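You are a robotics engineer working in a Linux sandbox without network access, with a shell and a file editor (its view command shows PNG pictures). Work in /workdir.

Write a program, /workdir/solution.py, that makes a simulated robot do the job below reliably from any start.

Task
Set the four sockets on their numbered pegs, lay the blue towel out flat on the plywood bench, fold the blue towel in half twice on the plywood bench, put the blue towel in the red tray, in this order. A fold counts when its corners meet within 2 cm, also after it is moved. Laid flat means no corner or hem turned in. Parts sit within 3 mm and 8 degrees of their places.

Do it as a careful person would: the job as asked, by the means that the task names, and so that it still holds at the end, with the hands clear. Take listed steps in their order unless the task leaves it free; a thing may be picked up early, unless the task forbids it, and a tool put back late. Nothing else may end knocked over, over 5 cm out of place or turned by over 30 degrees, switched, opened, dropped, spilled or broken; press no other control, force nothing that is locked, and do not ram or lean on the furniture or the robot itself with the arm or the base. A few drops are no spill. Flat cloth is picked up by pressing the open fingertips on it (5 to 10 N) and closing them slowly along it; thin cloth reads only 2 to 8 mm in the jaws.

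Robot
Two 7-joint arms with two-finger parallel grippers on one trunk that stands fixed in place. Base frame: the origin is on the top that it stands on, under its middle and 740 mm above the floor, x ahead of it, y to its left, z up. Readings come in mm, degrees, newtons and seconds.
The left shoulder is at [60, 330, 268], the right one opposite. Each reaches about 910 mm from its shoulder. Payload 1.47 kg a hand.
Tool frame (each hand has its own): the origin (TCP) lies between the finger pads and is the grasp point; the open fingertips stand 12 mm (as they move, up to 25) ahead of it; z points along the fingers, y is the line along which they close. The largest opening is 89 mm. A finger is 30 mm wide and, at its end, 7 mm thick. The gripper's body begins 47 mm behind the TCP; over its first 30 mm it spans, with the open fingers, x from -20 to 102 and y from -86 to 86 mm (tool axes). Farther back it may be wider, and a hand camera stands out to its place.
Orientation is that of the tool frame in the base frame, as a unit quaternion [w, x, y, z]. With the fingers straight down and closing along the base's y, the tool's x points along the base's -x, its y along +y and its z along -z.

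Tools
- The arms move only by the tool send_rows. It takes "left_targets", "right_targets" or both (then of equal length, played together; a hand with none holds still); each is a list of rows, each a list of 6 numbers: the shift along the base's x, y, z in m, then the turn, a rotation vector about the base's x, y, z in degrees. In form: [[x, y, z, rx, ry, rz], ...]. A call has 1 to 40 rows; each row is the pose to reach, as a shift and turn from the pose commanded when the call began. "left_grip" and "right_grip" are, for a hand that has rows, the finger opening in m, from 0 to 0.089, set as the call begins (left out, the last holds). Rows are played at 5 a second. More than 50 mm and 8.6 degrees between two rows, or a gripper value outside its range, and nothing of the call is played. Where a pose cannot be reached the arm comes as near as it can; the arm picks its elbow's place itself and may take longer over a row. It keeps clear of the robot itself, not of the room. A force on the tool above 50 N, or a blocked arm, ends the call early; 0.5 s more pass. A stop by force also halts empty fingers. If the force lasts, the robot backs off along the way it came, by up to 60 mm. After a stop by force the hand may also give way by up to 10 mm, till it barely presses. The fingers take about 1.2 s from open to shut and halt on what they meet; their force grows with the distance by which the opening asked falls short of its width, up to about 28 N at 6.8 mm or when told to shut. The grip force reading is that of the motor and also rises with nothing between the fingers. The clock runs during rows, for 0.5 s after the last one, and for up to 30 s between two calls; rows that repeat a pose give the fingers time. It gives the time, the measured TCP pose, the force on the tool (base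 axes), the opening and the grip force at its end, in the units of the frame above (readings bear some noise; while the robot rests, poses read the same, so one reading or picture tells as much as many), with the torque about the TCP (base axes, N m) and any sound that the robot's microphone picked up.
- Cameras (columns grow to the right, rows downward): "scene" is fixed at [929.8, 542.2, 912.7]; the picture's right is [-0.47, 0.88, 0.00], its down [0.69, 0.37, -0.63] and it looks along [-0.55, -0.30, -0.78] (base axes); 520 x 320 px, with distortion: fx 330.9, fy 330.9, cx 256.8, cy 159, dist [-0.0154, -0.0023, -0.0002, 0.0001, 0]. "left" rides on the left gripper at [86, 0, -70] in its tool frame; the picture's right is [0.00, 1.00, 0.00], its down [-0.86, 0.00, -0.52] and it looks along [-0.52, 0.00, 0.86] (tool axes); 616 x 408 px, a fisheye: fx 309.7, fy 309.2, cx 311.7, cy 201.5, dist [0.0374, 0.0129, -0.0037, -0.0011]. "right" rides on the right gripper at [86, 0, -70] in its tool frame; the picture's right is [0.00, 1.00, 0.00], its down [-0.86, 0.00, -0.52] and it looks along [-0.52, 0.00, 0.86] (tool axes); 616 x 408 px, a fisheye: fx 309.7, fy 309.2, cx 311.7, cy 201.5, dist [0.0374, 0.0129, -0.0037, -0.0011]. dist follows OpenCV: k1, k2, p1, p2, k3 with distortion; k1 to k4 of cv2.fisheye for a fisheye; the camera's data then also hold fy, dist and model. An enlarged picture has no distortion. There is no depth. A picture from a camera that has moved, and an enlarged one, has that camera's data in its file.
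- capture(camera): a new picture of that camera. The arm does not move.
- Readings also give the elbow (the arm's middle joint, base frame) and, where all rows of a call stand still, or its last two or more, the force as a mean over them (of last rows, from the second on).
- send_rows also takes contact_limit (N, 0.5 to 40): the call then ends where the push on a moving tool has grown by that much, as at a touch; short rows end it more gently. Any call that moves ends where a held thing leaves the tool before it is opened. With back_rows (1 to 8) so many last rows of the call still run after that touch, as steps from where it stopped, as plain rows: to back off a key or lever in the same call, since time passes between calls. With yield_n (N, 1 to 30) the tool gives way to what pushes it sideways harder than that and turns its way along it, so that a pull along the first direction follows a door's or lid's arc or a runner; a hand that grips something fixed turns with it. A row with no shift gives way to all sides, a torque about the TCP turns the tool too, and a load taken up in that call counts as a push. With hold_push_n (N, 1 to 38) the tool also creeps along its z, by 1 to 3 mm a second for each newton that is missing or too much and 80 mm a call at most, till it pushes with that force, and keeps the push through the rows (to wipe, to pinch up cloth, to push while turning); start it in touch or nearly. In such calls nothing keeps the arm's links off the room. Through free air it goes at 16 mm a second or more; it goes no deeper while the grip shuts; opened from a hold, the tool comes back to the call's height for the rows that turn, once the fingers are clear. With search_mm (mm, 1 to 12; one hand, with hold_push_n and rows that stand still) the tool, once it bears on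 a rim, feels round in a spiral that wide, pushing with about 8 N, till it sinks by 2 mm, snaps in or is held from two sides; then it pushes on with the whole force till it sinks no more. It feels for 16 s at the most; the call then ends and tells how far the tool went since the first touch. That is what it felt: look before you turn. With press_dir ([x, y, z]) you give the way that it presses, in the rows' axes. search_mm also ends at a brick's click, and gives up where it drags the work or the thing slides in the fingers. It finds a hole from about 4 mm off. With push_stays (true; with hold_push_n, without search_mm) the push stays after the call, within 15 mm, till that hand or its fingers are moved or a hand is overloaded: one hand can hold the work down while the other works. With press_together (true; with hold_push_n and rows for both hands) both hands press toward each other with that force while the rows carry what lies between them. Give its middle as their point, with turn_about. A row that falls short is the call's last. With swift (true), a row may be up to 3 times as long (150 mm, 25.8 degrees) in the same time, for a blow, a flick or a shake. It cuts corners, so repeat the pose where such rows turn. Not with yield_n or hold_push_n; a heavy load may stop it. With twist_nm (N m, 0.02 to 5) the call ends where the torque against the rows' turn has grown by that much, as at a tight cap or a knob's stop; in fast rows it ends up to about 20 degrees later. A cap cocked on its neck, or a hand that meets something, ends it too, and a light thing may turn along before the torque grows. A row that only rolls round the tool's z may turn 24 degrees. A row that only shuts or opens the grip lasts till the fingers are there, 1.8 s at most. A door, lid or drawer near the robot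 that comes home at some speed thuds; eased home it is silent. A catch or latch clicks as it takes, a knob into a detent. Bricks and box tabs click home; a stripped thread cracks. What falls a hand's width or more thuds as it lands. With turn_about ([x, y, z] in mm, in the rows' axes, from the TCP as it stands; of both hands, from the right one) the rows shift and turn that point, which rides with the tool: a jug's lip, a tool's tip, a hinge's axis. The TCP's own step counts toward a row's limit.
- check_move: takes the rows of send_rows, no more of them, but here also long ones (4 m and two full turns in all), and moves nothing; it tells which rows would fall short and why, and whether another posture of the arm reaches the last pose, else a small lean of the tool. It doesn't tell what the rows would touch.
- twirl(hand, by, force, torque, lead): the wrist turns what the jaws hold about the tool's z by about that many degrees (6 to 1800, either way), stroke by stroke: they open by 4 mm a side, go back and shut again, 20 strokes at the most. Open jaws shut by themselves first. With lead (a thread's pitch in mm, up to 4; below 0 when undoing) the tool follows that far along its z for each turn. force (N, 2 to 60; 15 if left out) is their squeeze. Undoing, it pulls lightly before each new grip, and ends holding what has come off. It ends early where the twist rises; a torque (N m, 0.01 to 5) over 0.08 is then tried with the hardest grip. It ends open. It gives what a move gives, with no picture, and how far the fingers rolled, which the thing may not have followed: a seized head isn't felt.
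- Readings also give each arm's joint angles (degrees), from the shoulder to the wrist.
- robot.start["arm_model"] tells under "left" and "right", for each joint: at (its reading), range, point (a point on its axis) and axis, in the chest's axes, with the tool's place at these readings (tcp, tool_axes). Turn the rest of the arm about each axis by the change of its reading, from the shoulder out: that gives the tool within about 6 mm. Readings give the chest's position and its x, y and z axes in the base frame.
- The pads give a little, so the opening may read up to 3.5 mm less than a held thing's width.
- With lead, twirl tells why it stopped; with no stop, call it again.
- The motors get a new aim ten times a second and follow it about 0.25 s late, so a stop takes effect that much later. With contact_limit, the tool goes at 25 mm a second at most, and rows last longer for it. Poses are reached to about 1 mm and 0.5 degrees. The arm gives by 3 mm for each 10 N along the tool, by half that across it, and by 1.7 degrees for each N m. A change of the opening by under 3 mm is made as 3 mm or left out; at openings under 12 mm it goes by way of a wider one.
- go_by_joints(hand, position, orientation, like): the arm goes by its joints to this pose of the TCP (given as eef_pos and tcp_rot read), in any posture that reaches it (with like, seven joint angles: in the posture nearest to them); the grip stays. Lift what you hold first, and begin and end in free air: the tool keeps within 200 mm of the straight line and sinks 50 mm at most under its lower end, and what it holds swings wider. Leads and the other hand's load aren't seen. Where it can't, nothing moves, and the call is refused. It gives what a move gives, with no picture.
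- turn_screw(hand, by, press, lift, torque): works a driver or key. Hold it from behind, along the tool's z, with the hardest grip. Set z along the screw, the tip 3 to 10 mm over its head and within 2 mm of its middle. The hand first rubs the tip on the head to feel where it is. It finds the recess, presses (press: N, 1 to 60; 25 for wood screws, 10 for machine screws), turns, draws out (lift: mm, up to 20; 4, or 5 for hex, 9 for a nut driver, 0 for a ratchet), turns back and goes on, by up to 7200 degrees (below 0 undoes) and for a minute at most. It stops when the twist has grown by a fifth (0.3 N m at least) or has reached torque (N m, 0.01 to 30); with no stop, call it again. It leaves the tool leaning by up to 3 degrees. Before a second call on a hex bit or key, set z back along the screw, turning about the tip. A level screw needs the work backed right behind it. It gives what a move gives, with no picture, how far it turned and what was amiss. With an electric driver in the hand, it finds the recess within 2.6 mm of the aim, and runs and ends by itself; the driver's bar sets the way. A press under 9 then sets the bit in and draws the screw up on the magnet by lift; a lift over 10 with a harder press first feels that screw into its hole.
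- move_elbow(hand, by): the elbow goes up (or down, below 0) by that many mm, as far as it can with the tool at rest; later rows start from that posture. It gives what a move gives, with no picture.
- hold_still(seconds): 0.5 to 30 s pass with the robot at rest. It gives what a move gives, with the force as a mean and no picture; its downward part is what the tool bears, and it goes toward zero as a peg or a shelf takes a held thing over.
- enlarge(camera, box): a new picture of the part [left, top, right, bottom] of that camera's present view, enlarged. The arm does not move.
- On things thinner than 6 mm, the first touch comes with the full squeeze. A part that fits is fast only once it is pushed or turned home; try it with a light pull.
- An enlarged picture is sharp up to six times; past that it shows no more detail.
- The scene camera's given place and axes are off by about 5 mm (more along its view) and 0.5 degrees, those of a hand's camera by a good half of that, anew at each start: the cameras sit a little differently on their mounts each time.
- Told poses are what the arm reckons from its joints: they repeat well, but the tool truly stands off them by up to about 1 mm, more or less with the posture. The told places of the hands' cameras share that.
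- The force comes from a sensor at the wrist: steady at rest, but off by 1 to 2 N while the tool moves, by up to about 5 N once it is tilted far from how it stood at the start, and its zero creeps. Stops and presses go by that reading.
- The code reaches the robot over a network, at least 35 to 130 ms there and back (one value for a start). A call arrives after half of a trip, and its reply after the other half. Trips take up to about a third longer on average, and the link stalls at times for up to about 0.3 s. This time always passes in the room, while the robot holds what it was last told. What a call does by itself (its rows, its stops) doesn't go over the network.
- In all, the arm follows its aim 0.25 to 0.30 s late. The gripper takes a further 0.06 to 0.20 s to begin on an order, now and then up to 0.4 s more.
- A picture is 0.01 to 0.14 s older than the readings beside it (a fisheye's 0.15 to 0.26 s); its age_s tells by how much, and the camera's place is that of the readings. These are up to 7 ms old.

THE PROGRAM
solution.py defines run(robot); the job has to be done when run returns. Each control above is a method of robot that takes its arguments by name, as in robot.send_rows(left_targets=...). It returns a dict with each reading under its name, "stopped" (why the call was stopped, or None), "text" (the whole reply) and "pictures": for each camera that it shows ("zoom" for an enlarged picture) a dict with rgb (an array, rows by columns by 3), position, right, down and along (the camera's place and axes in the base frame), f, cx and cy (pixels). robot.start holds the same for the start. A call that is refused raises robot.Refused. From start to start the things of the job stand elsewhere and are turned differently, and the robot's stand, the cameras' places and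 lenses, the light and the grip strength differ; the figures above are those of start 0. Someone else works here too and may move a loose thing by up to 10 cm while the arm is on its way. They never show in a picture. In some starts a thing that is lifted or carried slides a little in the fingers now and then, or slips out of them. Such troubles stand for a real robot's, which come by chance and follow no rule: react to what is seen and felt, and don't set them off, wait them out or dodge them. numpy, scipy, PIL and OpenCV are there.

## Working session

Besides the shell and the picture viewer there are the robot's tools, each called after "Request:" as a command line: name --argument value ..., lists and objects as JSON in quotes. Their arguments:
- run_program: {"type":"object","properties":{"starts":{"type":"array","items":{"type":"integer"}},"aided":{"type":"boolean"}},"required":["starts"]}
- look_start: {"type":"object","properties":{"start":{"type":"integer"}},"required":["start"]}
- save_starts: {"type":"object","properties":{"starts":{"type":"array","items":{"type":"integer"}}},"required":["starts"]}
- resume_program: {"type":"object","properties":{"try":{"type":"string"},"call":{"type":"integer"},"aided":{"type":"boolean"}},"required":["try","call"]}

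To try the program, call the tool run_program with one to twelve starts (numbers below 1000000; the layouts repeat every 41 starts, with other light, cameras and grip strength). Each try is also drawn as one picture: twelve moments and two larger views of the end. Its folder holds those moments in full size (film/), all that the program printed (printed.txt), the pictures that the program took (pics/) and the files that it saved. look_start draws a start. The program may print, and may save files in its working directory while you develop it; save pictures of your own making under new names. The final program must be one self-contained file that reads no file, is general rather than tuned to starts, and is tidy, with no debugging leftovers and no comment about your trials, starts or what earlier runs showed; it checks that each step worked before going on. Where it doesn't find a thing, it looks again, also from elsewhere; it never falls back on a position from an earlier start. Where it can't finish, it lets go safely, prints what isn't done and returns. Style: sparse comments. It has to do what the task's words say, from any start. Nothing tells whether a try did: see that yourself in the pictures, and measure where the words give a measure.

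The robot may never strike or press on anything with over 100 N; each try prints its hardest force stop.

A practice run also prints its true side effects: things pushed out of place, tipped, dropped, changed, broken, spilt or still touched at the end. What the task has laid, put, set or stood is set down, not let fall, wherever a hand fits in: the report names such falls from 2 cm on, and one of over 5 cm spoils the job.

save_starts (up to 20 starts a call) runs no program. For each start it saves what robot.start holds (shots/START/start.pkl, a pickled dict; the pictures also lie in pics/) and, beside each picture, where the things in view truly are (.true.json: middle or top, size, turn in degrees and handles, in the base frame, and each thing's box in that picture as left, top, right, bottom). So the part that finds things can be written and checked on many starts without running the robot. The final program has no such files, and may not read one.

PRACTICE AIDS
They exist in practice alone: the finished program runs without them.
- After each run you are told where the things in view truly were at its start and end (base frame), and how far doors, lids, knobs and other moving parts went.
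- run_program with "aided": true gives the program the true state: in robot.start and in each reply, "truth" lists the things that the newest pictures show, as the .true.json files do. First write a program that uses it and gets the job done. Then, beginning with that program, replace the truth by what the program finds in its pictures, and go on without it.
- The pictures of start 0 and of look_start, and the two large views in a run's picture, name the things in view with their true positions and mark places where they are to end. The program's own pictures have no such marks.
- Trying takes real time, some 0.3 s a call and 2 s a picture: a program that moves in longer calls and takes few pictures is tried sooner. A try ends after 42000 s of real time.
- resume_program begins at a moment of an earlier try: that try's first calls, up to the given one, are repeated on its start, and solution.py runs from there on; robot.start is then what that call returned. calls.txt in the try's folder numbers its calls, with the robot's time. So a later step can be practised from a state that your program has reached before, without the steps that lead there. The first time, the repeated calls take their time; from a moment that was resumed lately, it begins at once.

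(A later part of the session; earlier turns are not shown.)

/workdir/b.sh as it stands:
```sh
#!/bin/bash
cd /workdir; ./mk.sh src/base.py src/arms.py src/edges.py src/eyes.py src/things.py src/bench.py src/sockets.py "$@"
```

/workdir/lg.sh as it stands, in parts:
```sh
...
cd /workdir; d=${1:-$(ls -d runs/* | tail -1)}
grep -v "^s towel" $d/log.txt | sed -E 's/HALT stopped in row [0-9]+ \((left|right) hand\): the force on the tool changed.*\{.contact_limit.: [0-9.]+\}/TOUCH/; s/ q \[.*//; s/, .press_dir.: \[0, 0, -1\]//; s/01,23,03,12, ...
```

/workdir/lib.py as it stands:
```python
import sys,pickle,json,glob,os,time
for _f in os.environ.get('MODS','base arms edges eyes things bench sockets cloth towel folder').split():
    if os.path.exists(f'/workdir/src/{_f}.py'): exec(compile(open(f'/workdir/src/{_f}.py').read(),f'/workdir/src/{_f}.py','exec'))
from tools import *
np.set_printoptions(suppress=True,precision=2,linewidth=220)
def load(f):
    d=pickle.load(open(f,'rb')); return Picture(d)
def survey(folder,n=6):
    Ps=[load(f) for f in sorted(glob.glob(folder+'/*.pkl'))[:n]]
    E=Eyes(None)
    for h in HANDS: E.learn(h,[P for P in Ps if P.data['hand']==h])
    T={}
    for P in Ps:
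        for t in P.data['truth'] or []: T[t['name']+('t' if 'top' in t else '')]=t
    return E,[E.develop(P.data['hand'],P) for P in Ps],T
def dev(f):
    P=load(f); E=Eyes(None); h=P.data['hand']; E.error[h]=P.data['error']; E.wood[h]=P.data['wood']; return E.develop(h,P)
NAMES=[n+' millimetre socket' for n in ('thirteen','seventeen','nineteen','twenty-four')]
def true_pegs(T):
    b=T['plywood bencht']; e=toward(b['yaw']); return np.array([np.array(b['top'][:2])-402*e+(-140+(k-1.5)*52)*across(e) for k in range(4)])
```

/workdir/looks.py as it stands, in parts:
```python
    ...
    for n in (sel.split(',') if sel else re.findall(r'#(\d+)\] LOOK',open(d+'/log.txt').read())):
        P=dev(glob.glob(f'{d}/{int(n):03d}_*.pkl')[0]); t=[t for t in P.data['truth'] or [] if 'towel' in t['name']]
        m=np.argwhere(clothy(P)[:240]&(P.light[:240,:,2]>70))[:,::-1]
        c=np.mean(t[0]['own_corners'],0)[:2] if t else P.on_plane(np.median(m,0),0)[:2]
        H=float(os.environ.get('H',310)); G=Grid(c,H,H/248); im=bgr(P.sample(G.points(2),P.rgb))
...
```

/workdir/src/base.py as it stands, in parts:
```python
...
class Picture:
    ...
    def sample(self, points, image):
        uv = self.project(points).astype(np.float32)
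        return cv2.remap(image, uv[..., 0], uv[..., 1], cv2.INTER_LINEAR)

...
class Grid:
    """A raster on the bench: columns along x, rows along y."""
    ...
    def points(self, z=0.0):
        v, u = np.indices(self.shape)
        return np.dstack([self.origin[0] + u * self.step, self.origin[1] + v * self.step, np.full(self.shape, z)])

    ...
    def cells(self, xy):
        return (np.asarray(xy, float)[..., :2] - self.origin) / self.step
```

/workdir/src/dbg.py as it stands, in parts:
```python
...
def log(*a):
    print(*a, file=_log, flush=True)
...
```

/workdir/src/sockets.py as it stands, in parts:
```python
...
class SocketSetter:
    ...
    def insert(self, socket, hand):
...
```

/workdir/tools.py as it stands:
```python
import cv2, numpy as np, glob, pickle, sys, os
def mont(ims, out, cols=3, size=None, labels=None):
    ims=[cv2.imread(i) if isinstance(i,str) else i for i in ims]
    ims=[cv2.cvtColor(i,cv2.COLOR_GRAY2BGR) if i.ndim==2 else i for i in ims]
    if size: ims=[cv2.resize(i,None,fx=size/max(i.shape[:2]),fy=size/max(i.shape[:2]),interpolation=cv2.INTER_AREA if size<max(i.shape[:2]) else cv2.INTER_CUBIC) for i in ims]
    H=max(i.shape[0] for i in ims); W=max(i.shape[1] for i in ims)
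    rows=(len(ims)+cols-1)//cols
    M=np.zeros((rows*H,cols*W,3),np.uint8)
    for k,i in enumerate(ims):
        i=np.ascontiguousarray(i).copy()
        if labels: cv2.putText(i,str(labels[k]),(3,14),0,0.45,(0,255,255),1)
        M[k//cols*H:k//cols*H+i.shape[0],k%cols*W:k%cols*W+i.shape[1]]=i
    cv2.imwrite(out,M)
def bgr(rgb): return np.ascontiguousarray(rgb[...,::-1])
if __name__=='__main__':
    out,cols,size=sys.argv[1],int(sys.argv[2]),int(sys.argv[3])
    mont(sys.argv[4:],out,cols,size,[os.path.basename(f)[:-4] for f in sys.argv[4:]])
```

View /workdir/tmp/m.png

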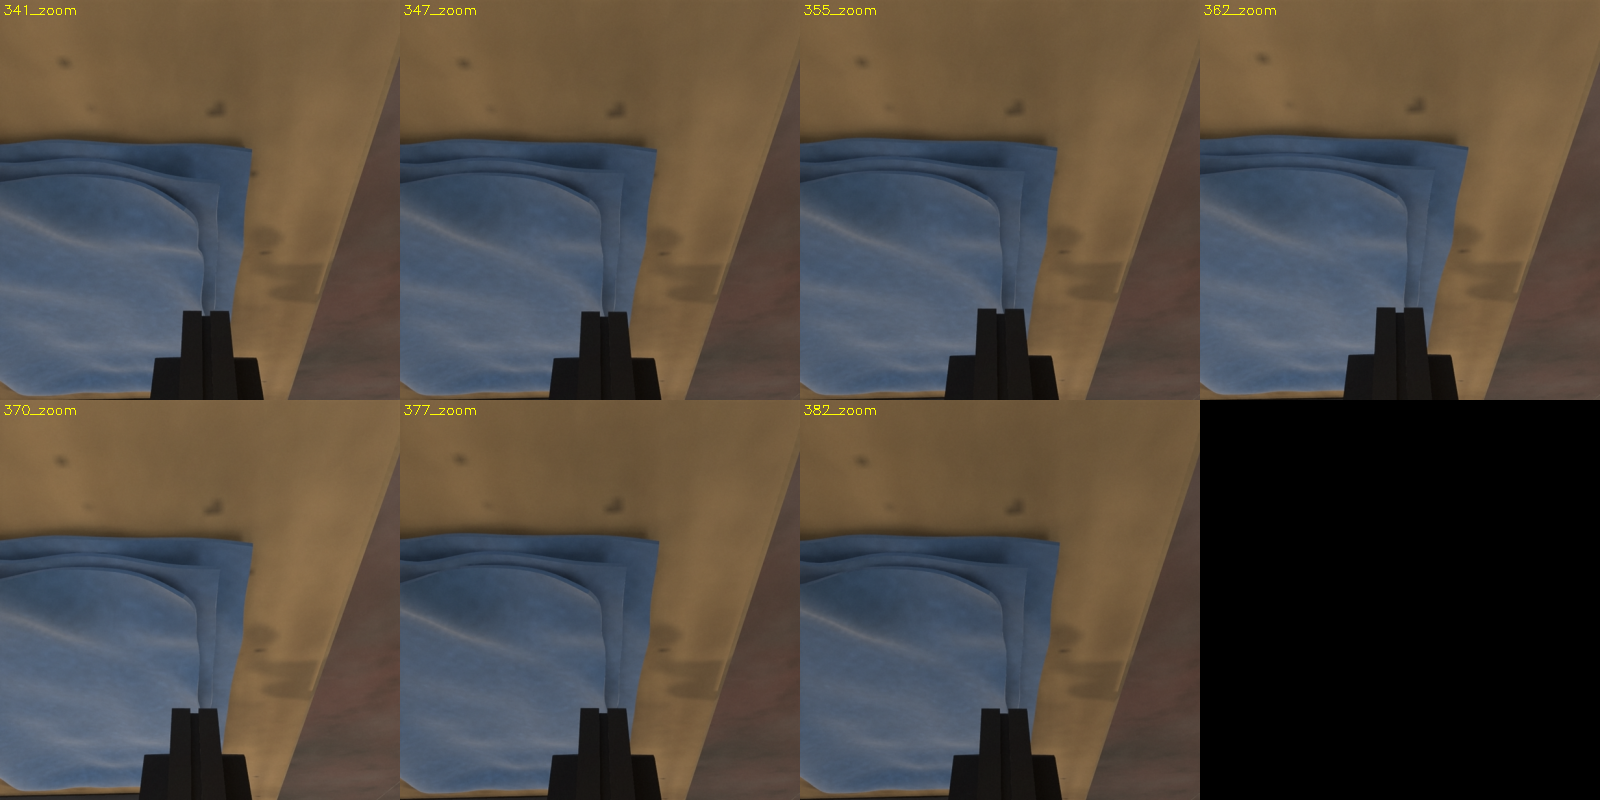

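```bash
cd /workdir && for s in 0 1 12 38 6; do echo "== $s"; grep -n -B7 -A3 -m1 -E "HALT (stopped in row [0-9]+ \((left|right) hand\): (the force on the tool (was|reached|exceeded)|.*above)|.*out of reach)" runs/051_start$s/log.txt | sed -E 's/HALT stopped in row [0-9]+ \((left|right) hand\): the force on the tool changed.*\{.contact_limit.: [0-9.]+\}/TOUCH/' | cut -c1-330; done 2>&1 | head -70; grep -h "HALT" runs/051_start{0,1,12,6}/log.txt | grep -v "changed by" | cut -c1-300 | head
```

```text
== 0
258-[594.9 #65] STEP gather
259-    {'right': 36}  r t 597.4 [ 268.2 -108.4  148.8] [-10.   0.   0.] F [-1.   0.1 -1.3] w 35.6 0.0 q [ 72 -30 -25 156 -16  52  69] ez 546.0
260-   TOUCH r t 602.8 [ 264.9 -111.4   30. ] [-10.   0.  -0.] F [-0.8 -0.5  1.3] w 35.6 0.0 q [ 74  -7 -30 164  -9  22  63] ez 564.0
261-    {'right': 0} {'hold_push_n': 7, 'press_dir': [0, 0, -1]} r t 604.8 [ 265.7 -110.4   31.6] [-10.   0.   0.] F [-0.7  0.2  7.1] w 8.4 28.3 q [ 74  -7 -30 164  -9  22  63] ez 564.1
262-[604.8 #66 cpu0.2] take  -> (right)
263-    {'left': 36}  l t 620.0 [284.3 -59.4 151. ] [15.  0.  0.] F [ 1.  -0.2 -0.6] w 35.9 0.1 q [ 33   2  27 128  -1  50  76] ez 559.0
264-[621.1 #67] TROUBLE in gather: the towel is not in sight
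265:   HALT right hand out of reach, approached as far as the arm can   r t 623.0 [ 351.2 -126.7  360.9] [34. -0. -0.] F [-1.2 -0.1 -1.8] w 3.5 28.1 q [ 83 -30 -35 117 -17  89  18] ez 543.1
266-LOW ELBOW right [274.0, -533.9, 238.1] [126.5 -98.5 -75.  142.9 -82.1 104.8  55.4]
267-   TOUCH r t 629.4 [ 351.5 -128.    92.6] [34. -1.  1.] F [ 0.3 -1.1 -2.5] w 3.5 27.8 q [121 -73 -80 144 -71  82  51] ez 361.1
268-    {'right': 30}  r t 630.6 [ 352.6 -128.2   93.5] [34. -1.  1.] F [-1.   0.  -1.2] w 29.7 0.0 q [121 -73 -80 144 -71  82  51] ez 361.0
== 1
142-   impossible {'right': '[294.2 139.3  26.5 -14.  -11.6   2.9]'} row 4: joint 1 at its end (1 is at the shoulder); short by 103.0 mm an
143-   impossible {'right': '[300.1 137.9  26.5 -14.   11.6  -2.9]'} row 2: joint 1 at its end (1 is at the shoulder); short by 19.0 mm and
144-   impossible {'right': '[297.1 138.6  24.  -44.    0.   -0. ]'} row 2: joint 1 at its end (1 is at the shoulder); short by 10.0 mm and
145-   impossible {'right': '[297.1 138.6  24.   46.    0.    0. ]'} row 3: joint 1 at its end (1 is at the shoulder); short by 10.0 mm and
146-   impossible {'right': '[300.  139.4  26.5  16.   11.5   3.3]'} row 3: joint 1 at its end (1 is at the shoulder); short by 18.0 mm and
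147-   impossible {'right': '[294.2 137.8  26.5  16.  -11.5  -3.3]'} row 2: joint 1 at its end (1 is at the shoulder); short by 18.0 mm and
148-[342.1 #38] TROUBLE in gather: the towel is out of reach
149:   HALT left hand out of reach, approached as far as the arm can   l t 344.5 [360.5 157.7 374.6] [-41.  -0.  -0.] F [ 0.3  0.2 -0.5] w 2.9 4.2 q [ 19 -25   8 117   4  88 -15] ez 556.0
150-   TOUCH l t 351.1 [361.6 158.2  93.4] [-40.  -1.  -1.] F [3.2 1.6 0.1] w 2.9 3.9 q [ 98 -26 -71 150 -34  45  14] ez 539.1
151-    {'left': 30}  l t 352.5 [360.6 158.3  93.8] [-40.  -1.  -1.] F [4.6 1.5 0.2] w 30.0 0.1 q [ 98 -26 -71 150 -35  45  14] ez 539.0
152-   HALT stopped in row 5 (right hand): the force on the tool passed its limit at 65 N (the readings are from after the stop) (hand on the other arm); the comm   r t 355.0 [336.6  30.9 184.7] [-14.   3.  -0.] F [ 8.3 -1.9 -3.5] w 35.1 0.1 q [152 -55 -79 122 -58  80 108] ez 446.1
== 12
16-     {'contact_limit': 8} l t 44.7 [ 83.2 150.9  38.8] [-80.  -6.  34.] F [-0.4  0.4  1.4] w 36.7 0.1 q [ 37  -3  45 157   4  59  -2] ez 563.0
17-    {'left': 0}  l t 46.1 [ 83.2 150.9  38.8] [-80.  -6.  34.] F [-0.4  0.4  1.3] w 22.9 28.2 q [ 37  -3  45 157   4  59  -2] ez 562.7
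18-[53.8 #9 cpu1.0] held (S0([ 188.6 -192.    52. ] tilt 0.2 yaw 45.0), left, P) -> S0([ 168.9 -203.6   44.5] tilt 33.2 yaw 47.9)
19-[53.8 #9 cpu0.0] refined  -> (Rail([ 133.6 -136.1] 135.3 -0.5), 4)
20-   TOUCH l t 58.2 [ 182.5 -193.8   70.8] [30. -1. -1.] F [ 0.3 -0.2  0.6] w 22.9 27.9 q [ 59  26  18 112 -10  43 114] ez 511.0
21-   HALT stopped in row 3 (left hand): it sank and bears again, or is held from two sides; the commanded pose is now the measured one  {'hold_push_n': 14, 'search_mm': 4, 'press_dir': [0, 0, -1]} l t 65.4 [ 181.8 -194.6   59.8] [33.  0.  0.] F [0.3 0.6 1.3] w 22.3 28.7 q [ 61  27  17 111 -12  43 118] ez 506.1
22-    {'left': 30.862}  l t 66.6 [ 181.8 -194.5   59.7] [33.  0.  0.] F [0.2 0.2 0.4] w 30.4 0.1 q [ 61  27  17 111 -12  43 118] ez 506.1
23:   HALT left hand out of reach, approached as far as the arm can   l t 67.6 [ 182.2 -195.   107.7] [33.  0.  0.] F [0.2 0.2 0.4] w 30.4 0.1 q [ 60  22  18 110  -9  50 116] ez 519.9
24-   impossible {'left': '[ 182.  -195.2  137.7   32.9    0.3    0.5]'} row 1: the arm would meet the other arm; short by 10.0 mm and 0.0 degr
25-   impossible {'left': '[ 202.7 -216.9  137.7   32.9    0.3    0.5]'} row 1: the arm would meet the other arm; short by 13.0 mm and 0.0 degr
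26-   impossible {'left': '[ 189.  -224.2  137.7   32.9    0.3    0.5]'} row 1: the arm would meet the other arm; short by 13.0 mm and 0.0 degr
== 38
79-TRAY Tray([ 218. -675.] 156 True) [([216.0, -684.0, 4.0], -114.0)]
80-    {'right': 89.0}  r t 156.7 [ 192.9 -246.2  400. ] [-0. 16. -0.] F [-0.1 -0.2  0.1] w 88.8 0.1 q [ 42 -70   3 137  -8 100  41] ez 416.9
81-[157.7 #29] LOOK Sheet(area 26.3 box 277x188 hid 0 ([ 328. -317.] a109 f9) ([ 333. -101.] a77 f8) ([ 164. -242.] a105 f17) ([ 182. -377.] a90 f5)) misfit [172, 95, 45]
82- T [[258, -214, 1], [170, -339, 1], [242, -360, 14], [343, -119, 1]] 0.27 60.0 01,23,03,12,02,13: [153, 262, 127, 76, 147, 280]
83-[157.7 #29 cpu0.0] best_hem  -> None
84-[157.7 #29] STEP gather
85-    {'left': 36}  l t 167.9 [ 326.3 -125.7  150.4] [-15.   0.   0.] F [ 0.2  0.1 -0.1] w 36.1 0.1 q [175 -55 -95 106 -56  77  80] ez 434.0
86:   HALT left hand out of reach, approached as far as the arm can   l t 172.0 [ 327.5 -123.6   56.4] [-15.  -0.  -0.] F [ 0.1  0.3 -0.3] w 36.1 0.0 q [175 -84 -89 109 -84  89  89] ez 299.0
87-LOW ELBOW left [355.0, 302.0, 299.0] [175.3 -84.1 -88.8 108.7 -83.9  89.1  89.1]
88-[172.0 #30] TROUBLE in gather: a move was cut short: left hand out of reach, approached as far as the arm can
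89-LOW ELBOW left [-111.8, 571.9, 290.0] [ 48.1 -93.5 -40.1 125.2 -59.  131.   63.6]
== 6
   HALT stopped in row 6 (left hand): the held thing left the tool; the commanded pose is now the measured one   l t 510.6 [274.8 -27.8 473.4] [-15.  -1.  -0.] F [ 1.1 -0.2 -0.3] w 0.0 22.2 q [ 14  -7  40  81   5 104  40] ez 564.1
   HALT right hand out of reach, approached as far as the arm can   r t 623.0 [ 351.2 -126.7  360.9] [34. -0. -0.] F [-1.2 -0.1 -1.8] w 3.5 28.1 q [ 83 -30 -35 117 -17  89  18] ez 543.1
   HALT stopped in row 5 (left hand): the force on the tool passed its limit at 59 N (the readings are from after the stop) (hand on the other arm); the comma   l t 633.2 [316.5 -15.7 188.3] [13.  5. -1.] F [ 0.7 -0.5 -0.7] w 35.9 0.1 q [ 30  -8  24 132   0  51  67] ez 565.3
   HALT left hand out of reach, approached as far as the arm can   l t 755.4 [360.2 156.4 371.1] [-41.  -0.  -0.] F [ 1.1  0.  -0.5] w 3.5 27.8 q [ 19 -25   8 117   4  88 -14] ez 555.0
   HALT stopped in row 3 (right hand): the force on the tool passed its limit at 50 N (the readings are from after the stop) (hand on the other arm); the comm   l t 764.4 [361.3 160.7 135.6] [-40.  -0.   0.] F [2.9 1.  0.8] w 29.7 0.0 q [ 93 -33 -62 148 -36  56  17] ez 527.0
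   HALT left hand out of reach, approached as far as the arm can   l t 344.5 [360.5 157.7 374.6] [-41.  -0.  -0.] F [ 0.3  0.2 -0.5] w 2.9 4.2 q [ 19 -25   8 117   4  88 -15] ez 556.0
   HALT stopped in row 5 (right hand): the force on the tool passed its limit at 65 N (the readings are from after the stop) (hand on the other arm); the comm   r t 355.0 [336.6  30.9 184.7] [-14.   3.  -0.] F [ 8.3 -1.9 -3.5] w 35.1 0.1 q [152 -55 -79 122 -58  80 108] ez 446.1
   HALT left hand out of reach, approached as far as the arm can   l t 398.5 [358.5 157.9 374.7] [-41.   0.   0.] F [ 0.3  0.2 -0.6] w 2.5 28.1 q [ 90 -37 -40 116 -23  94  14] ez 526.2
   HALT left hand out of reach, approached as far as the arm can   l t 399.3 [358.5 158.4 374.6] [-41.   0.   0.] F [ 0.4  0.2 -0.7] w 2.5 28.2 q [ 90 -37 -40 116 -23  94  14] ez 526.0
   HALT left hand out of reach, approached as far as the arm can  {'contact_limit': 4} l t 400.1 [358.5 158.4 374.6] [-41.   0.   0.] F [ 0.3  0.2 -0.6] w 2.5 28.1 q [ 90 -37 -40 116 -23  94  14] ez 526.0
```

```bash
cd /workdir && cat > tmp/gl.py <<'E'
import sys; sys.path.insert(0,'/workdir')
from lib import *
ims=[];lab=[]
for spec in sys.argv[2:]:
    d,_,sel=spec.partition(':'); d='runs/'+d.replace('_','_start')
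    for n in sel.split(','):
        P=dev(glob.glob(f'{d}/{int(n):03d}_*.pkl')[0]); t=[t for t in P.data['truth'] or [] if 'towel' in t['name']]
        H=130; G=Grid(P.data['tcp'][:2],H,H/150); im=bgr(P.sample(G.points(2),P.rgb))
        im=np.ascontiguousarray(im[::-1])
        for k,q in enumerate(t[0]['own_corners'] if t else []):
            u=G.cells(q).round().astype(int); u=(int(u[0]),int(im.shape[0]-u[1])); cv2.circle(im,u,3,(0,255,255),1); cv2.putText(im,f"{k} z{q[2]:.0f}",(u[0]+6,u[1]),0,0.5,(0,255,255),1)
        ims.append(im); lab.append(d.split('_start')[1]+' #'+n)
cols=int(sys.argv[1]); mont(ims,'tmp/m.png',cols,1600//cols,lab)
E
python3 tmp/gl.py 6 051_0:27,28 051_1:27,28 051_12:30,31 051_13:33,34 051_17:35,36 051_2:35,36 051_21:53,54 051_26:30,31 051_3:29,30 051_6:27,28 051_7:29,30 051_38:39,40
```

```text
(no output)
```

View /workdir/tmp/m.png

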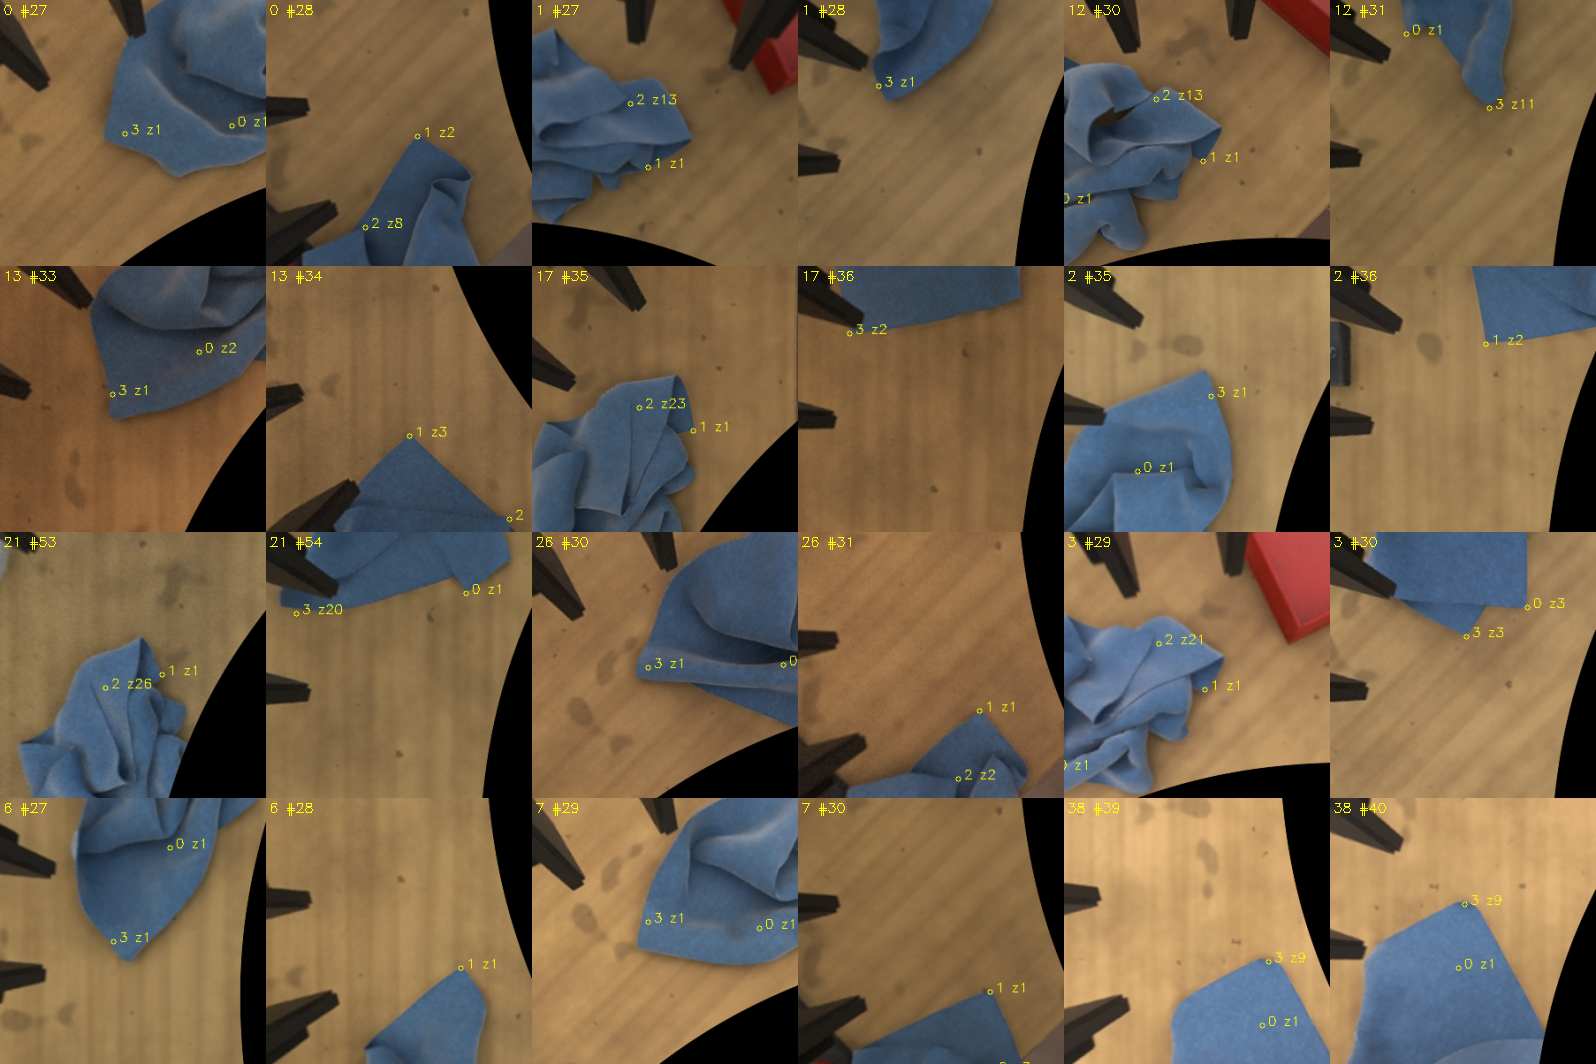

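```bash
cd /workdir && python3 - <<'E'
import re,glob,numpy as np,collections
R=collections.defaultdict(list)
for d in sorted(glob.glob('runs/051*')):
    step=None;last=None
    for l in open(d+'/log.txt'):
        if 'STEP' in l: step=l.split('STEP ')[1].strip()
        m=re.search(r"\{'(left|right)': 0\} \{'hold_push_n': (\d+).*? t ([\d.]+) \[(.*?)\] \[(.*?)\] F \[(.*?)\] w ([\d.]+) ([\d.]+)",l)
        if m and step in('spread','fold'):
            a=np.array(m.group(5).split(),float); lean=np.hypot(a[1],a[2]); s=np.sign(a[1]*np.cos(np.radians(a[0]))+a[2]*np.sin(np.radians(a[0])))
            R[int(round(lean/12)*12*s)].append((float(m.group(7)),float(m.group(8)),d[9:],m.group(3)))
for k in sorted(R):
    w=np.array([x[0] for x in R[k]]); print(k,len(w),'empty',(w<0.7).sum(),'thin',((w>=.7)&(w<2)).sum(),'single',((w>=2)&(w<3.7)).sum(),'thick',(w>=3.7).sum(),[x for x in R[k] if x[0]<2])
E
grep -h "STEP spread" -A12 runs/051_start7/log.txt | grep -B8 "pinch is empty" | sed -E 's/HALT stopped in row [0-9]+ \((left|right) hand\): the force on the tool changed.*\{.contact_limit.: [0-9.]+\}/TOUCH/; s/ q \[.*//' | cut -c1-200 | head -24
```

```text
-24 5 empty 0 thin 0 single 5 thick 0 []
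-12 36 empty 0 thin 0 single 29 thick 7 []
0 131 empty 5 thin 3 single 102 thick 21 [(1.9, 5.7, 'start0', '261.4'), (0.0, 0.7, 'start1', '858.6'), (0.0, 23.2, 'start26', '473.1'), (0.0, 21.1, 'start26', '735.6'), (1.5, 28.0, 'start3', '319.9'), (1.9, 27.2, 'start3', '438.9'), (0.0, 20.5, 'start7', '351.2'), (0.0, 20.4, 'start7', '677.3')]
12 3 empty 0 thin 0 single 2 thick 1 []
24 3 empty 0 thin 0 single 2 thick 1 []
   impossible {'left': '[354.8 323.4  24.  -31.4   0.   -0. ]', 'right': '[182.1  36.9  24.  148.6  -0.    0. ]'} row 7: the arm would meet the robot's body; short by 30.0 mm and 53.0 
   impossible {'left': '[354.8 323.4  24.  -31.4   0.   -0. ]', 'right': '[182.1  36.9  24.  148.6  -0.    0. ]'} row 5: the arm would meet the robot's body; short by 30.0 mm and 53.0 
    {'left': 36}  l t 330.2 [355.  323.6 149.6] [-31.   0.   0.] F [-0.3  0.   0. ] w 35.9 0.0
    {'right': 36}  r t 335.1 [183.1  36.9 149.6] [-31.   0.   0.] F [ 0.1 -0.6  0. ] w 35.5 0.1
   TOUCH l t 340.8 [352.2 323.4  26. ] [-31.   0.   0.] F [-1.2  0.4  2.5] w 35.9 0.2
    {'left': 0} {'hold_push_n': 7, 'press_dir': [0, 0, -1]} l t 342.9 [354.8 323.9  26.1] [-31.   0.   0.] F [-1.4  0.8  6.8] w 2.5 25.2
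   TOUCH r t 348.7 [179.2  42.1  26.9] [-32.  -0.  -1.] F [ 0.7 -0.6  2.1] w 35.5 0.6
    {'right': 0} {'hold_push_n': 7, 'press_dir': [0, 0, -1]} r t 351.2 [179.3  42.9  26.7] [-32.   0.  -1.] F [ 0.9 -1.4  5.3] w 0.0 20.5
[351.2 #37] TROUBLE in spread: the pinch is empty
--
--
[650.0 #53] STEP spread
    {'right': 36}  r t 654.5 [ 317.1 -128.1  147.9] [-42.   0.   0.] F [ 0.1 -0.3  0.2] w 36.5 0.1
    {'left': 36}  l t 656.8 [541.5 126.7 151.2] [-42.   0.   0.] F [-0.1  0.   0. ] w 35.5 0.1
   TOUCH r t 663.2 [ 315.2 -130.2   26.2] [-42.  -0.  -0.] F [ 0.3 -0.9  2.2] w 36.5 0.2
    {'right': 0} {'hold_push_n': 7, 'press_dir': [0, 0, -1]} r t 669.1 [ 315.4 -130.3   26.2] [-42.   0.  -0.] F [-0.5 -1.   5.4] w 2.9 4.1
   TOUCH l t 674.9 [536.4 116.   26.8] [-42.   1.  -0.] F [-0.2  0.1  0.9] w 35.9 0.8
    {'left': 0} {'hold_push_n': 7, 'press_dir': [0, 0, -1]} l t 677.3 [538.1 116.4  26.1] [-42.   1.  -0.] F [0.6 1.3 6.5] w 0.0 20.4
[677.3 #55] TROUBLE in spread: the pinch is empty
```

```bash
cd /workdir && ls && wc -l src/*.py && cat t.sh && cat src/base.py src/arms.py
```

```text
__pycache__
b.sh
exp
last.sh
lg.sh
lib.py
log.txt
looks.py
mk.sh
pics
runs
shots
show.sh
solution.py
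src
start0
sum.py
t.sh
t_col.py
t_fing.py
t_fk.py
t_geo.py
t_lay.py
t_rail.py
t_sock.py
t_x.py
tmp
tools.py
z.sh
   213 src/arms.py
   160 src/base.py
   107 src/bench.py
   146 src/cloth.py
    87 src/dbg.py
    50 src/dbg2.py
    38 src/edges.py
    84 src/eyes.py
   203 src/folder.py
   382 src/sockets.py
   261 src/things.py
   324 src/towel.py
  2055 total
#!/bin/bash
cd /workdir; ./b.sh src/cloth.py src/towel.py src/folder.py src/dbg.py src/dbg2.py "$@"
import copy
import itertools
import math

import cv2
import numpy as np
from scipy import ndimage, optimize, spatial
from scipy.spatial.transform import Rotation

HANDS = ("left", "right")
OPEN = 89.0
UP = np.array([0.0, 0.0, 1.0])


class Trouble(Exception):
    pass


def other(hand):
    return "right" if hand == "left" else "left"


def wrap(angle, period=360.0):
    return (angle + period / 2) % period - period / 2


def unit(v):
    v = np.asarray(v, float)
    return v / max(np.linalg.norm(v), 1e-9)


def heading(v):
    return math.degrees(math.atan2(v[1], v[0]))


def toward(angle):
    return np.array([math.cos(math.radians(angle)), math.sin(math.radians(angle))])


def at(xy, z):
    return np.array([xy[0], xy[1], z], float)


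def dist(a, b):
    return float(np.linalg.norm(np.asarray(a, float) - np.asarray(b, float)))


def across(v):
    return np.array([-v[1], v[0]])


def pose(xy, z, yaw, lean=(0.0, 0.0)):
    """Position, heading of the camera side, and the level direction (degrees long) in which the fingers swing."""
    return np.array([xy[0], xy[1], z, yaw, lean[0], lean[1]], float)


def swing(lean):
    return Rotation.from_rotvec([lean[1], -lean[0], 0.0], degrees=True)


def tool_rot(p):
    return swing(p[4:]) * Rotation.from_euler("ZX", [p[3], 180.0], degrees=True)


def pose_of(pos, rot, near_yaw):
    fingers = rot.apply(UP)
    lean = unit(fingers[:2]) * math.degrees(math.acos(np.clip(-fingers[2], -1, 1)))
    yaw = heading((swing(lean).inv() * rot).apply([1, 0, 0]))
    return pose(pos, pos[2], near_yaw + wrap(yaw - near_yaw), lean)


def pitched(xy, z, yaw, pitch):
    return pose(xy, z, yaw, pitch * toward(yaw))


def raised(p, by):
    return p + [0, 0, by, 0, 0, 0]


class Picture:
    def __init__(self, data):
        self.data = data
        self.rgb = np.ascontiguousarray(data["rgb"]).astype(np.uint8)
        self.pos = np.array(data["position"], float)
        self.axes = np.array([data["right"], data["down"], data["along"]], float)
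        self.f = np.array([data["f"], data.get("fy", data["f"])], float)
        self.c = np.array([data["cx"], data["cy"]], float)
        self.model = data.get("model")
        self.k = np.array(data.get("dist", np.zeros(5)), float)
        self.h, self.w = self.rgb.shape[:2]

    def project(self, points):
        q = (np.asarray(points, float) - self.pos) @ self.axes.T
        k = self.k
        if self.model == "fisheye":
            r = np.maximum(np.hypot(q[..., 0], q[..., 1]), 1e-9)
            t = np.arctan2(r, q[..., 2])
            t2 = t * t
            bent = t * (1 + t2 * (k[0] + t2 * (k[1] + t2 * (k[2] + t2 * k[3]))))
            uv = q[..., :2] * (np.where(t < 1.4, bent, 9.0) / r)[..., None]
        else:
            uv = q[..., :2] / np.maximum(q[..., 2:], 1e-3)
            r2 = np.minimum((uv ** 2).sum(-1, keepdims=True), 2.0)
            uv = uv * (1 + r2 * (k[0] + r2 * k[1]))
        return uv * self.f + self.c

    def rays(self, pixels):
        uv = (np.asarray(pixels, float) - self.c) / self.f
        bent = np.maximum(np.linalg.norm(uv, axis=-1, keepdims=True), 1e-9)
        k, t = self.k, bent
        for _ in range(8):
            t2 = t * t
            if self.model == "fisheye":
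                t = bent / (1 + t2 * (k[0] + t2 * (k[1] + t2 * (k[2] + t2 * k[3]))))
            else:
                t = bent / (1 + t2 * (k[0] + t2 * k[1]))
        if self.model != "fisheye":
            t = np.arctan(t)
        return np.concatenate([uv / bent * np.sin(t), np.cos(t)], -1) @ self.axes

    def on_plane(self, pixels, z):
        d = self.rays(pixels)
        return self.pos + d * ((z - self.pos[2]) / np.minimum(d[..., 2:], -1e-3))

    def shows(self, points, margin=0):
        uv = self.project(points)
        return ((uv >= margin) & (uv <= np.array([self.w, self.h]) - 1 - margin)).all(-1)

    def sample(self, points, image):
        uv = self.project(points).astype(np.float32)
        return cv2.remap(image, uv[..., 0], uv[..., 1], cv2.INTER_LINEAR)

    def placed(self, pos, axes):
        twin = copy.copy(self)
        twin.pos, twin.axes = pos, axes
        return twin

    def nudged(self, error):
        """Corrected by a shift along the camera's own axes and a roll."""
        turn = Rotation.from_rotvec(error[3] * self.axes[2], degrees=True)
        return self.placed(self.pos + error[:3] @ self.axes, turn.apply(self.axes))


class Grid:
    """A raster on the bench: columns along x, rows along y."""

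    def __init__(self, centre, half, step):
        self.step = step
        self.shape = tuple(int(2 * h / step) + 1 for h in np.broadcast_to(half, 2)[::-1])
        self.origin = np.asarray(centre[:2], float) - (np.array(self.shape[::-1]) - 1) * step / 2

    def points(self, z=0.0):
        v, u = np.indices(self.shape)
        return np.dstack([self.origin[0] + u * self.step, self.origin[1] + v * self.step, np.full(self.shape, z)])

    def xy(self, cells):
        return self.origin + np.asarray(cells, float) * self.step

    def cells(self, xy):
        return (np.asarray(xy, float)[..., :2] - self.origin) / self.step
class Arms:
    """Both arms in absolute terms. Yaw is not wrapped, so that it follows the last joint."""

    def __init__(self, robot):
        self.robot = robot
        self.now = {}
        self.aim = {}
        self.moving = False
        self.note(robot.start)
        model = robot.start["arm_model"]
        self.shoulder = {h: np.array(model[h]["point"][0]) + robot.start["chest position"] for h in HANDS}
        for hand in HANDS:
            sign = -np.sign(model[hand]["axis"][0][2])
            self.aim[hand] = pose(self.pos(hand), 0, self.azimuth(hand, self.pos(hand)) + sign * self.joints(hand)[6])
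            self.settle(hand)

    def note(self, reply):
        self.now.update({k: v for k, v in reply.items() if k != "pictures"})
        return reply

    def pos(self, hand):
        return np.array(self.now[hand + "_eef_pos"], float)

    def rot(self, hand):
        w, x, y, z = self.now[hand + "_tcp_rot"]
        return Rotation.from_quat([x, y, z, w])

    def force(self, hand):
        return np.array(self.now[hand + "_wrist_force"], float)

    def width(self, hand):
        return float(self.now[hand + "_grip_width"])

    def joints(self, hand):
        return np.array(self.now[hand + "_joint angles"], float)

    def outward(self, hand, xy):
        return unit(np.asarray(xy[:2]) - self.shoulder[hand][:2])

    def azimuth(self, hand, xy):
        return heading(self.outward(hand, xy))

    def radius(self, hand, xy):
        return dist(xy[:2], self.shoulder[hand][:2])

    def wrist(self, hand, p):
        """Where the wrist comes to stand, from the shoulder."""
        return p[:3] + swing(p[4:]).apply(at(-76 * self.outward(hand, p), 247)) - self.shoulder[hand]

    def stretch(self, hand, p):
        wrist = self.wrist(hand, p)
        if wrist[2] < 0 and math.hypot(*wrist[:2]) < 300:
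            wrist[2] = 0
        return float(np.linalg.norm(wrist))

    def strain(self, hand, p):
        """How awkward a pose is for the arm."""
        twist, stretch = abs(p[3] - self.azimuth(hand, p)), self.stretch(hand, p)
        apart = min(self.radius(other(hand), p[:3] + swing(p[4:]).apply(UP * back)) for back in (80, 247))
        if twist > 155 or not 130 < stretch < 665 or apart < 228 or abs(heading(self.wrist(hand, p))) > 135:
            return math.inf
        return ((twist / 100) ** 2 + (max(0, 190 - stretch) / 25) ** 2 + (max(0, stretch - 570) / 40) ** 2
                + (max(0, 280 - apart) / 30) ** 2 + math.hypot(*p[4:]) / 30)

    def reaching(self, hand, xy, z, yaw=None):
        """Fingers as nearly down as the arm's length allows."""
        yaw = self.aim[hand][3] if yaw is None else yaw
        out = self.outward(hand, xy)
        sense = 1 if self.stretch(hand, pose(xy, z, yaw)) > 400 else -1
        for lean in range(0, 64, 3):
            p = pose(xy, z, yaw, sense * lean * out)
            if 190 < self.stretch(hand, p) < 620:
                break
        return p

    def settle(self, hand):
        """Take the measured pose as the commanded one."""
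        self.aim[hand] = pose_of(self.pos(hand), self.rot(hand), self.aim[hand][3])

    def easy_yaw(self, hand, xy, yaw, period=360.0):
        """The equivalent of yaw that keeps the last joint nearest its middle."""
        middle = self.azimuth(hand, xy)
        return middle + wrap(yaw - middle, period)

    def here(self, hand, xy=None, z=None, yaw=None, lean=None):
        now = self.aim[hand]
        return pose(now if xy is None else xy, now[2] if z is None else z,
                    now[3] if yaw is None else yaw, now[4:] if lean is None else lean)

    def rows(self, hand, poses):
        start = self.aim[hand]
        back = tool_rot(start).inv()
        return [[float(v) for v in np.r_[(p[:3] - start[:3]) / 1000, (tool_rot(p) * back).as_rotvec(degrees=True)]]
                for p in poses]

    def send(self, tracks, grips=None, **options):
        """One call; tracks maps a hand to its poses, row by row. Tells whether it was cut short."""
        for hand, poses in tracks.items():
            options[hand + "_targets"] = self.rows(hand, poses)
        for hand, opening in (grips or {}).items():
            options[hand + "_grip"] = float(np.clip(opening, 0, OPEN)) / 1000
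        reply = self.note(self.robot.send_rows(**options))
        self.moving = True
        halt = reply["stopped"] or next((key for key in reply if "out of reach" in key), None)
        for hand, poses in tracks.items():
            self.aim[hand] = np.array(poses[-1], float)
            if halt or "hold_push_n" in options:
                self.settle(hand)
        return halt

    def tracks(self, ways, speed):
        """Rows through the way points of each hand, leg by leg in step."""
        here = {h: self.aim[h] for h in ways}
        tracks = {h: [] for h in ways}
        for leg in range(len(next(iter(ways.values())))):
            count = 0
            for h in ways:
                step = ways[h][leg] - here[h]
                sinking = step[2] < 0 and ways[h][leg][2] < 130
                count = max(count, math.ceil(np.linalg.norm(step[:3]) / min(speed / 5, 48) - 0.01),
                            math.ceil(-step[2] / 18 - 0.01) * sinking,
                            math.ceil((abs(step[3]) + np.linalg.norm(step[4:])) / 8.4 - 0.01))
            for h in ways:
                tracks[h] += list(np.linspace(here[h], ways[h][leg], count + 1)[1:])
                here[h] = ways[h][leg]
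        return {h: t or [ways[h][-1]] for h, t in tracks.items()}

    def way(self, hand, goal, z, start=None):
        """Up to height z, round the arm's own foot, and down."""
        start = self.aim[hand] if start is None else start
        a, b = raised(start, max(0, z - start[2])), raised(goal, max(0, z - goal[2]))
        points, first, last = [a], self.azimuth(hand, a), self.azimuth(hand, b)
        nearest = min(self.radius(hand, p) for p in np.linspace(a, b, 11))
        if nearest < 220 and abs(last - first) > 30:
            for share in np.linspace(0, 1, 2 + int(abs(last - first) / 30))[1:-1]:
                radius = max(230, (1 - share) * self.radius(hand, a) + share * self.radius(hand, b))
                xy = self.shoulder[hand][:2] + radius * toward(first + share * (last - first))
                points.append(np.r_[xy, (a + share * (b - a))[2:]])
        return points + [b, goal]

    def withdraw(self, hand, z):
        """Up to height z; where that is barred, back along the fingers or away from the robot."""
        for _ in range(4):
            p = self.aim[hand]
            if p[2] > z - 3 or not self.attempt({hand: [self.here(hand, z=z)]}):
                return
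            p = self.aim[hand]
            for way in (swing(p[4:]).apply(UP), at(unit(p[:2]), 1), at(self.outward(hand, p), 1),
                        at(self.outward(other(hand), p), 0.3)):
                steps = [p + np.r_[d * way, 0, 0, 0] for d in (10, 20, 30)]
                if self.possible({hand: steps}) and not self.attempt({hand: steps[-1:]}):
                    break

    def unwind(self, hand):
        """Into a plain posture ahead of the shoulder, where rows lead nowhere."""
        self.withdraw(hand, 220)
        goal = pose(self.shoulder[hand][:2] + [330, 0], 320, 0)
        x, y, z, w = tool_rot(goal).as_quat()
        try:
            self.note(self.robot.go_by_joints(hand=hand, position=goal[:3].tolist(), orientation=[w, x, y, z],
                                              like=[0, -10, 0, 120, 0, 60, 0]))
            self.aim[hand], self.moving = goal, True
            self.settle(hand)
        except self.robot.Refused:
            pass

    def possible(self, ways):
        here = {h: self.aim[h] for h in ways}
        tracks = {h: [] for h in ways}
        for leg in zip(*ways.values()):
            if all(np.allclose(p, here[h]) for h, p in zip(ways, leg)):
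                continue
            count = 1 + int(max(np.abs(p - here[h])[3:].sum() for h, p in zip(ways, leg)) / 60)
            for h, p in zip(ways, leg):
                tracks[h] += list(np.linspace(here[h], p, count + 1)[1:])
                here[h] = p
        if not any(tracks.values()):
            return True
        picks = np.unique(np.linspace(0, max(map(len, tracks.values())) - 1, 40).round().astype(int))
        try:
            reply = self.robot.check_move(**{h + "_targets": self.rows(h, np.array(t)[picks]) for h, t in tracks.items()})
        except self.robot.Refused:
            return False
        return not any("fall short" in key for key in reply)

    def attempt(self, ways, speed=240.0, grips=None, **options):
        tracks = self.tracks(ways, speed)
        while True:
            total = len(next(iter(tracks.values())))
            count = 1
            while count < min(40, total) and all(
                    np.abs(t[count][3:] - self.aim[h][3:]).sum() < 170 for h, t in tracks.items()):
                count += 1
            halt = self.send({h: t[:count] for h, t in tracks.items()}, grips, **options)
            if halt or count == total:
                return halt
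            tracks, grips = {h: t[count:] for h, t in tracks.items()}, None

    def follow(self, ways, **options):
        halt = self.attempt(ways, **options)
        if halt:
            raise Trouble("a move was cut short: " + halt)

    def move(self, hand, *way, grip=None, **options):
        self.follow({hand: list(way)}, grips=None if grip is None else {hand: grip}, **options)

    def grip(self, hands, opening, rows=1, **options):
        hands = [hands] if isinstance(hands, str) else hands
        return self.send({h: [self.aim[h]] * rows for h in hands}, {h: opening for h in hands}, **options)

    def wait(self, seconds):
        self.note(self.robot.hold_still(seconds=seconds))
        self.moving = False
```

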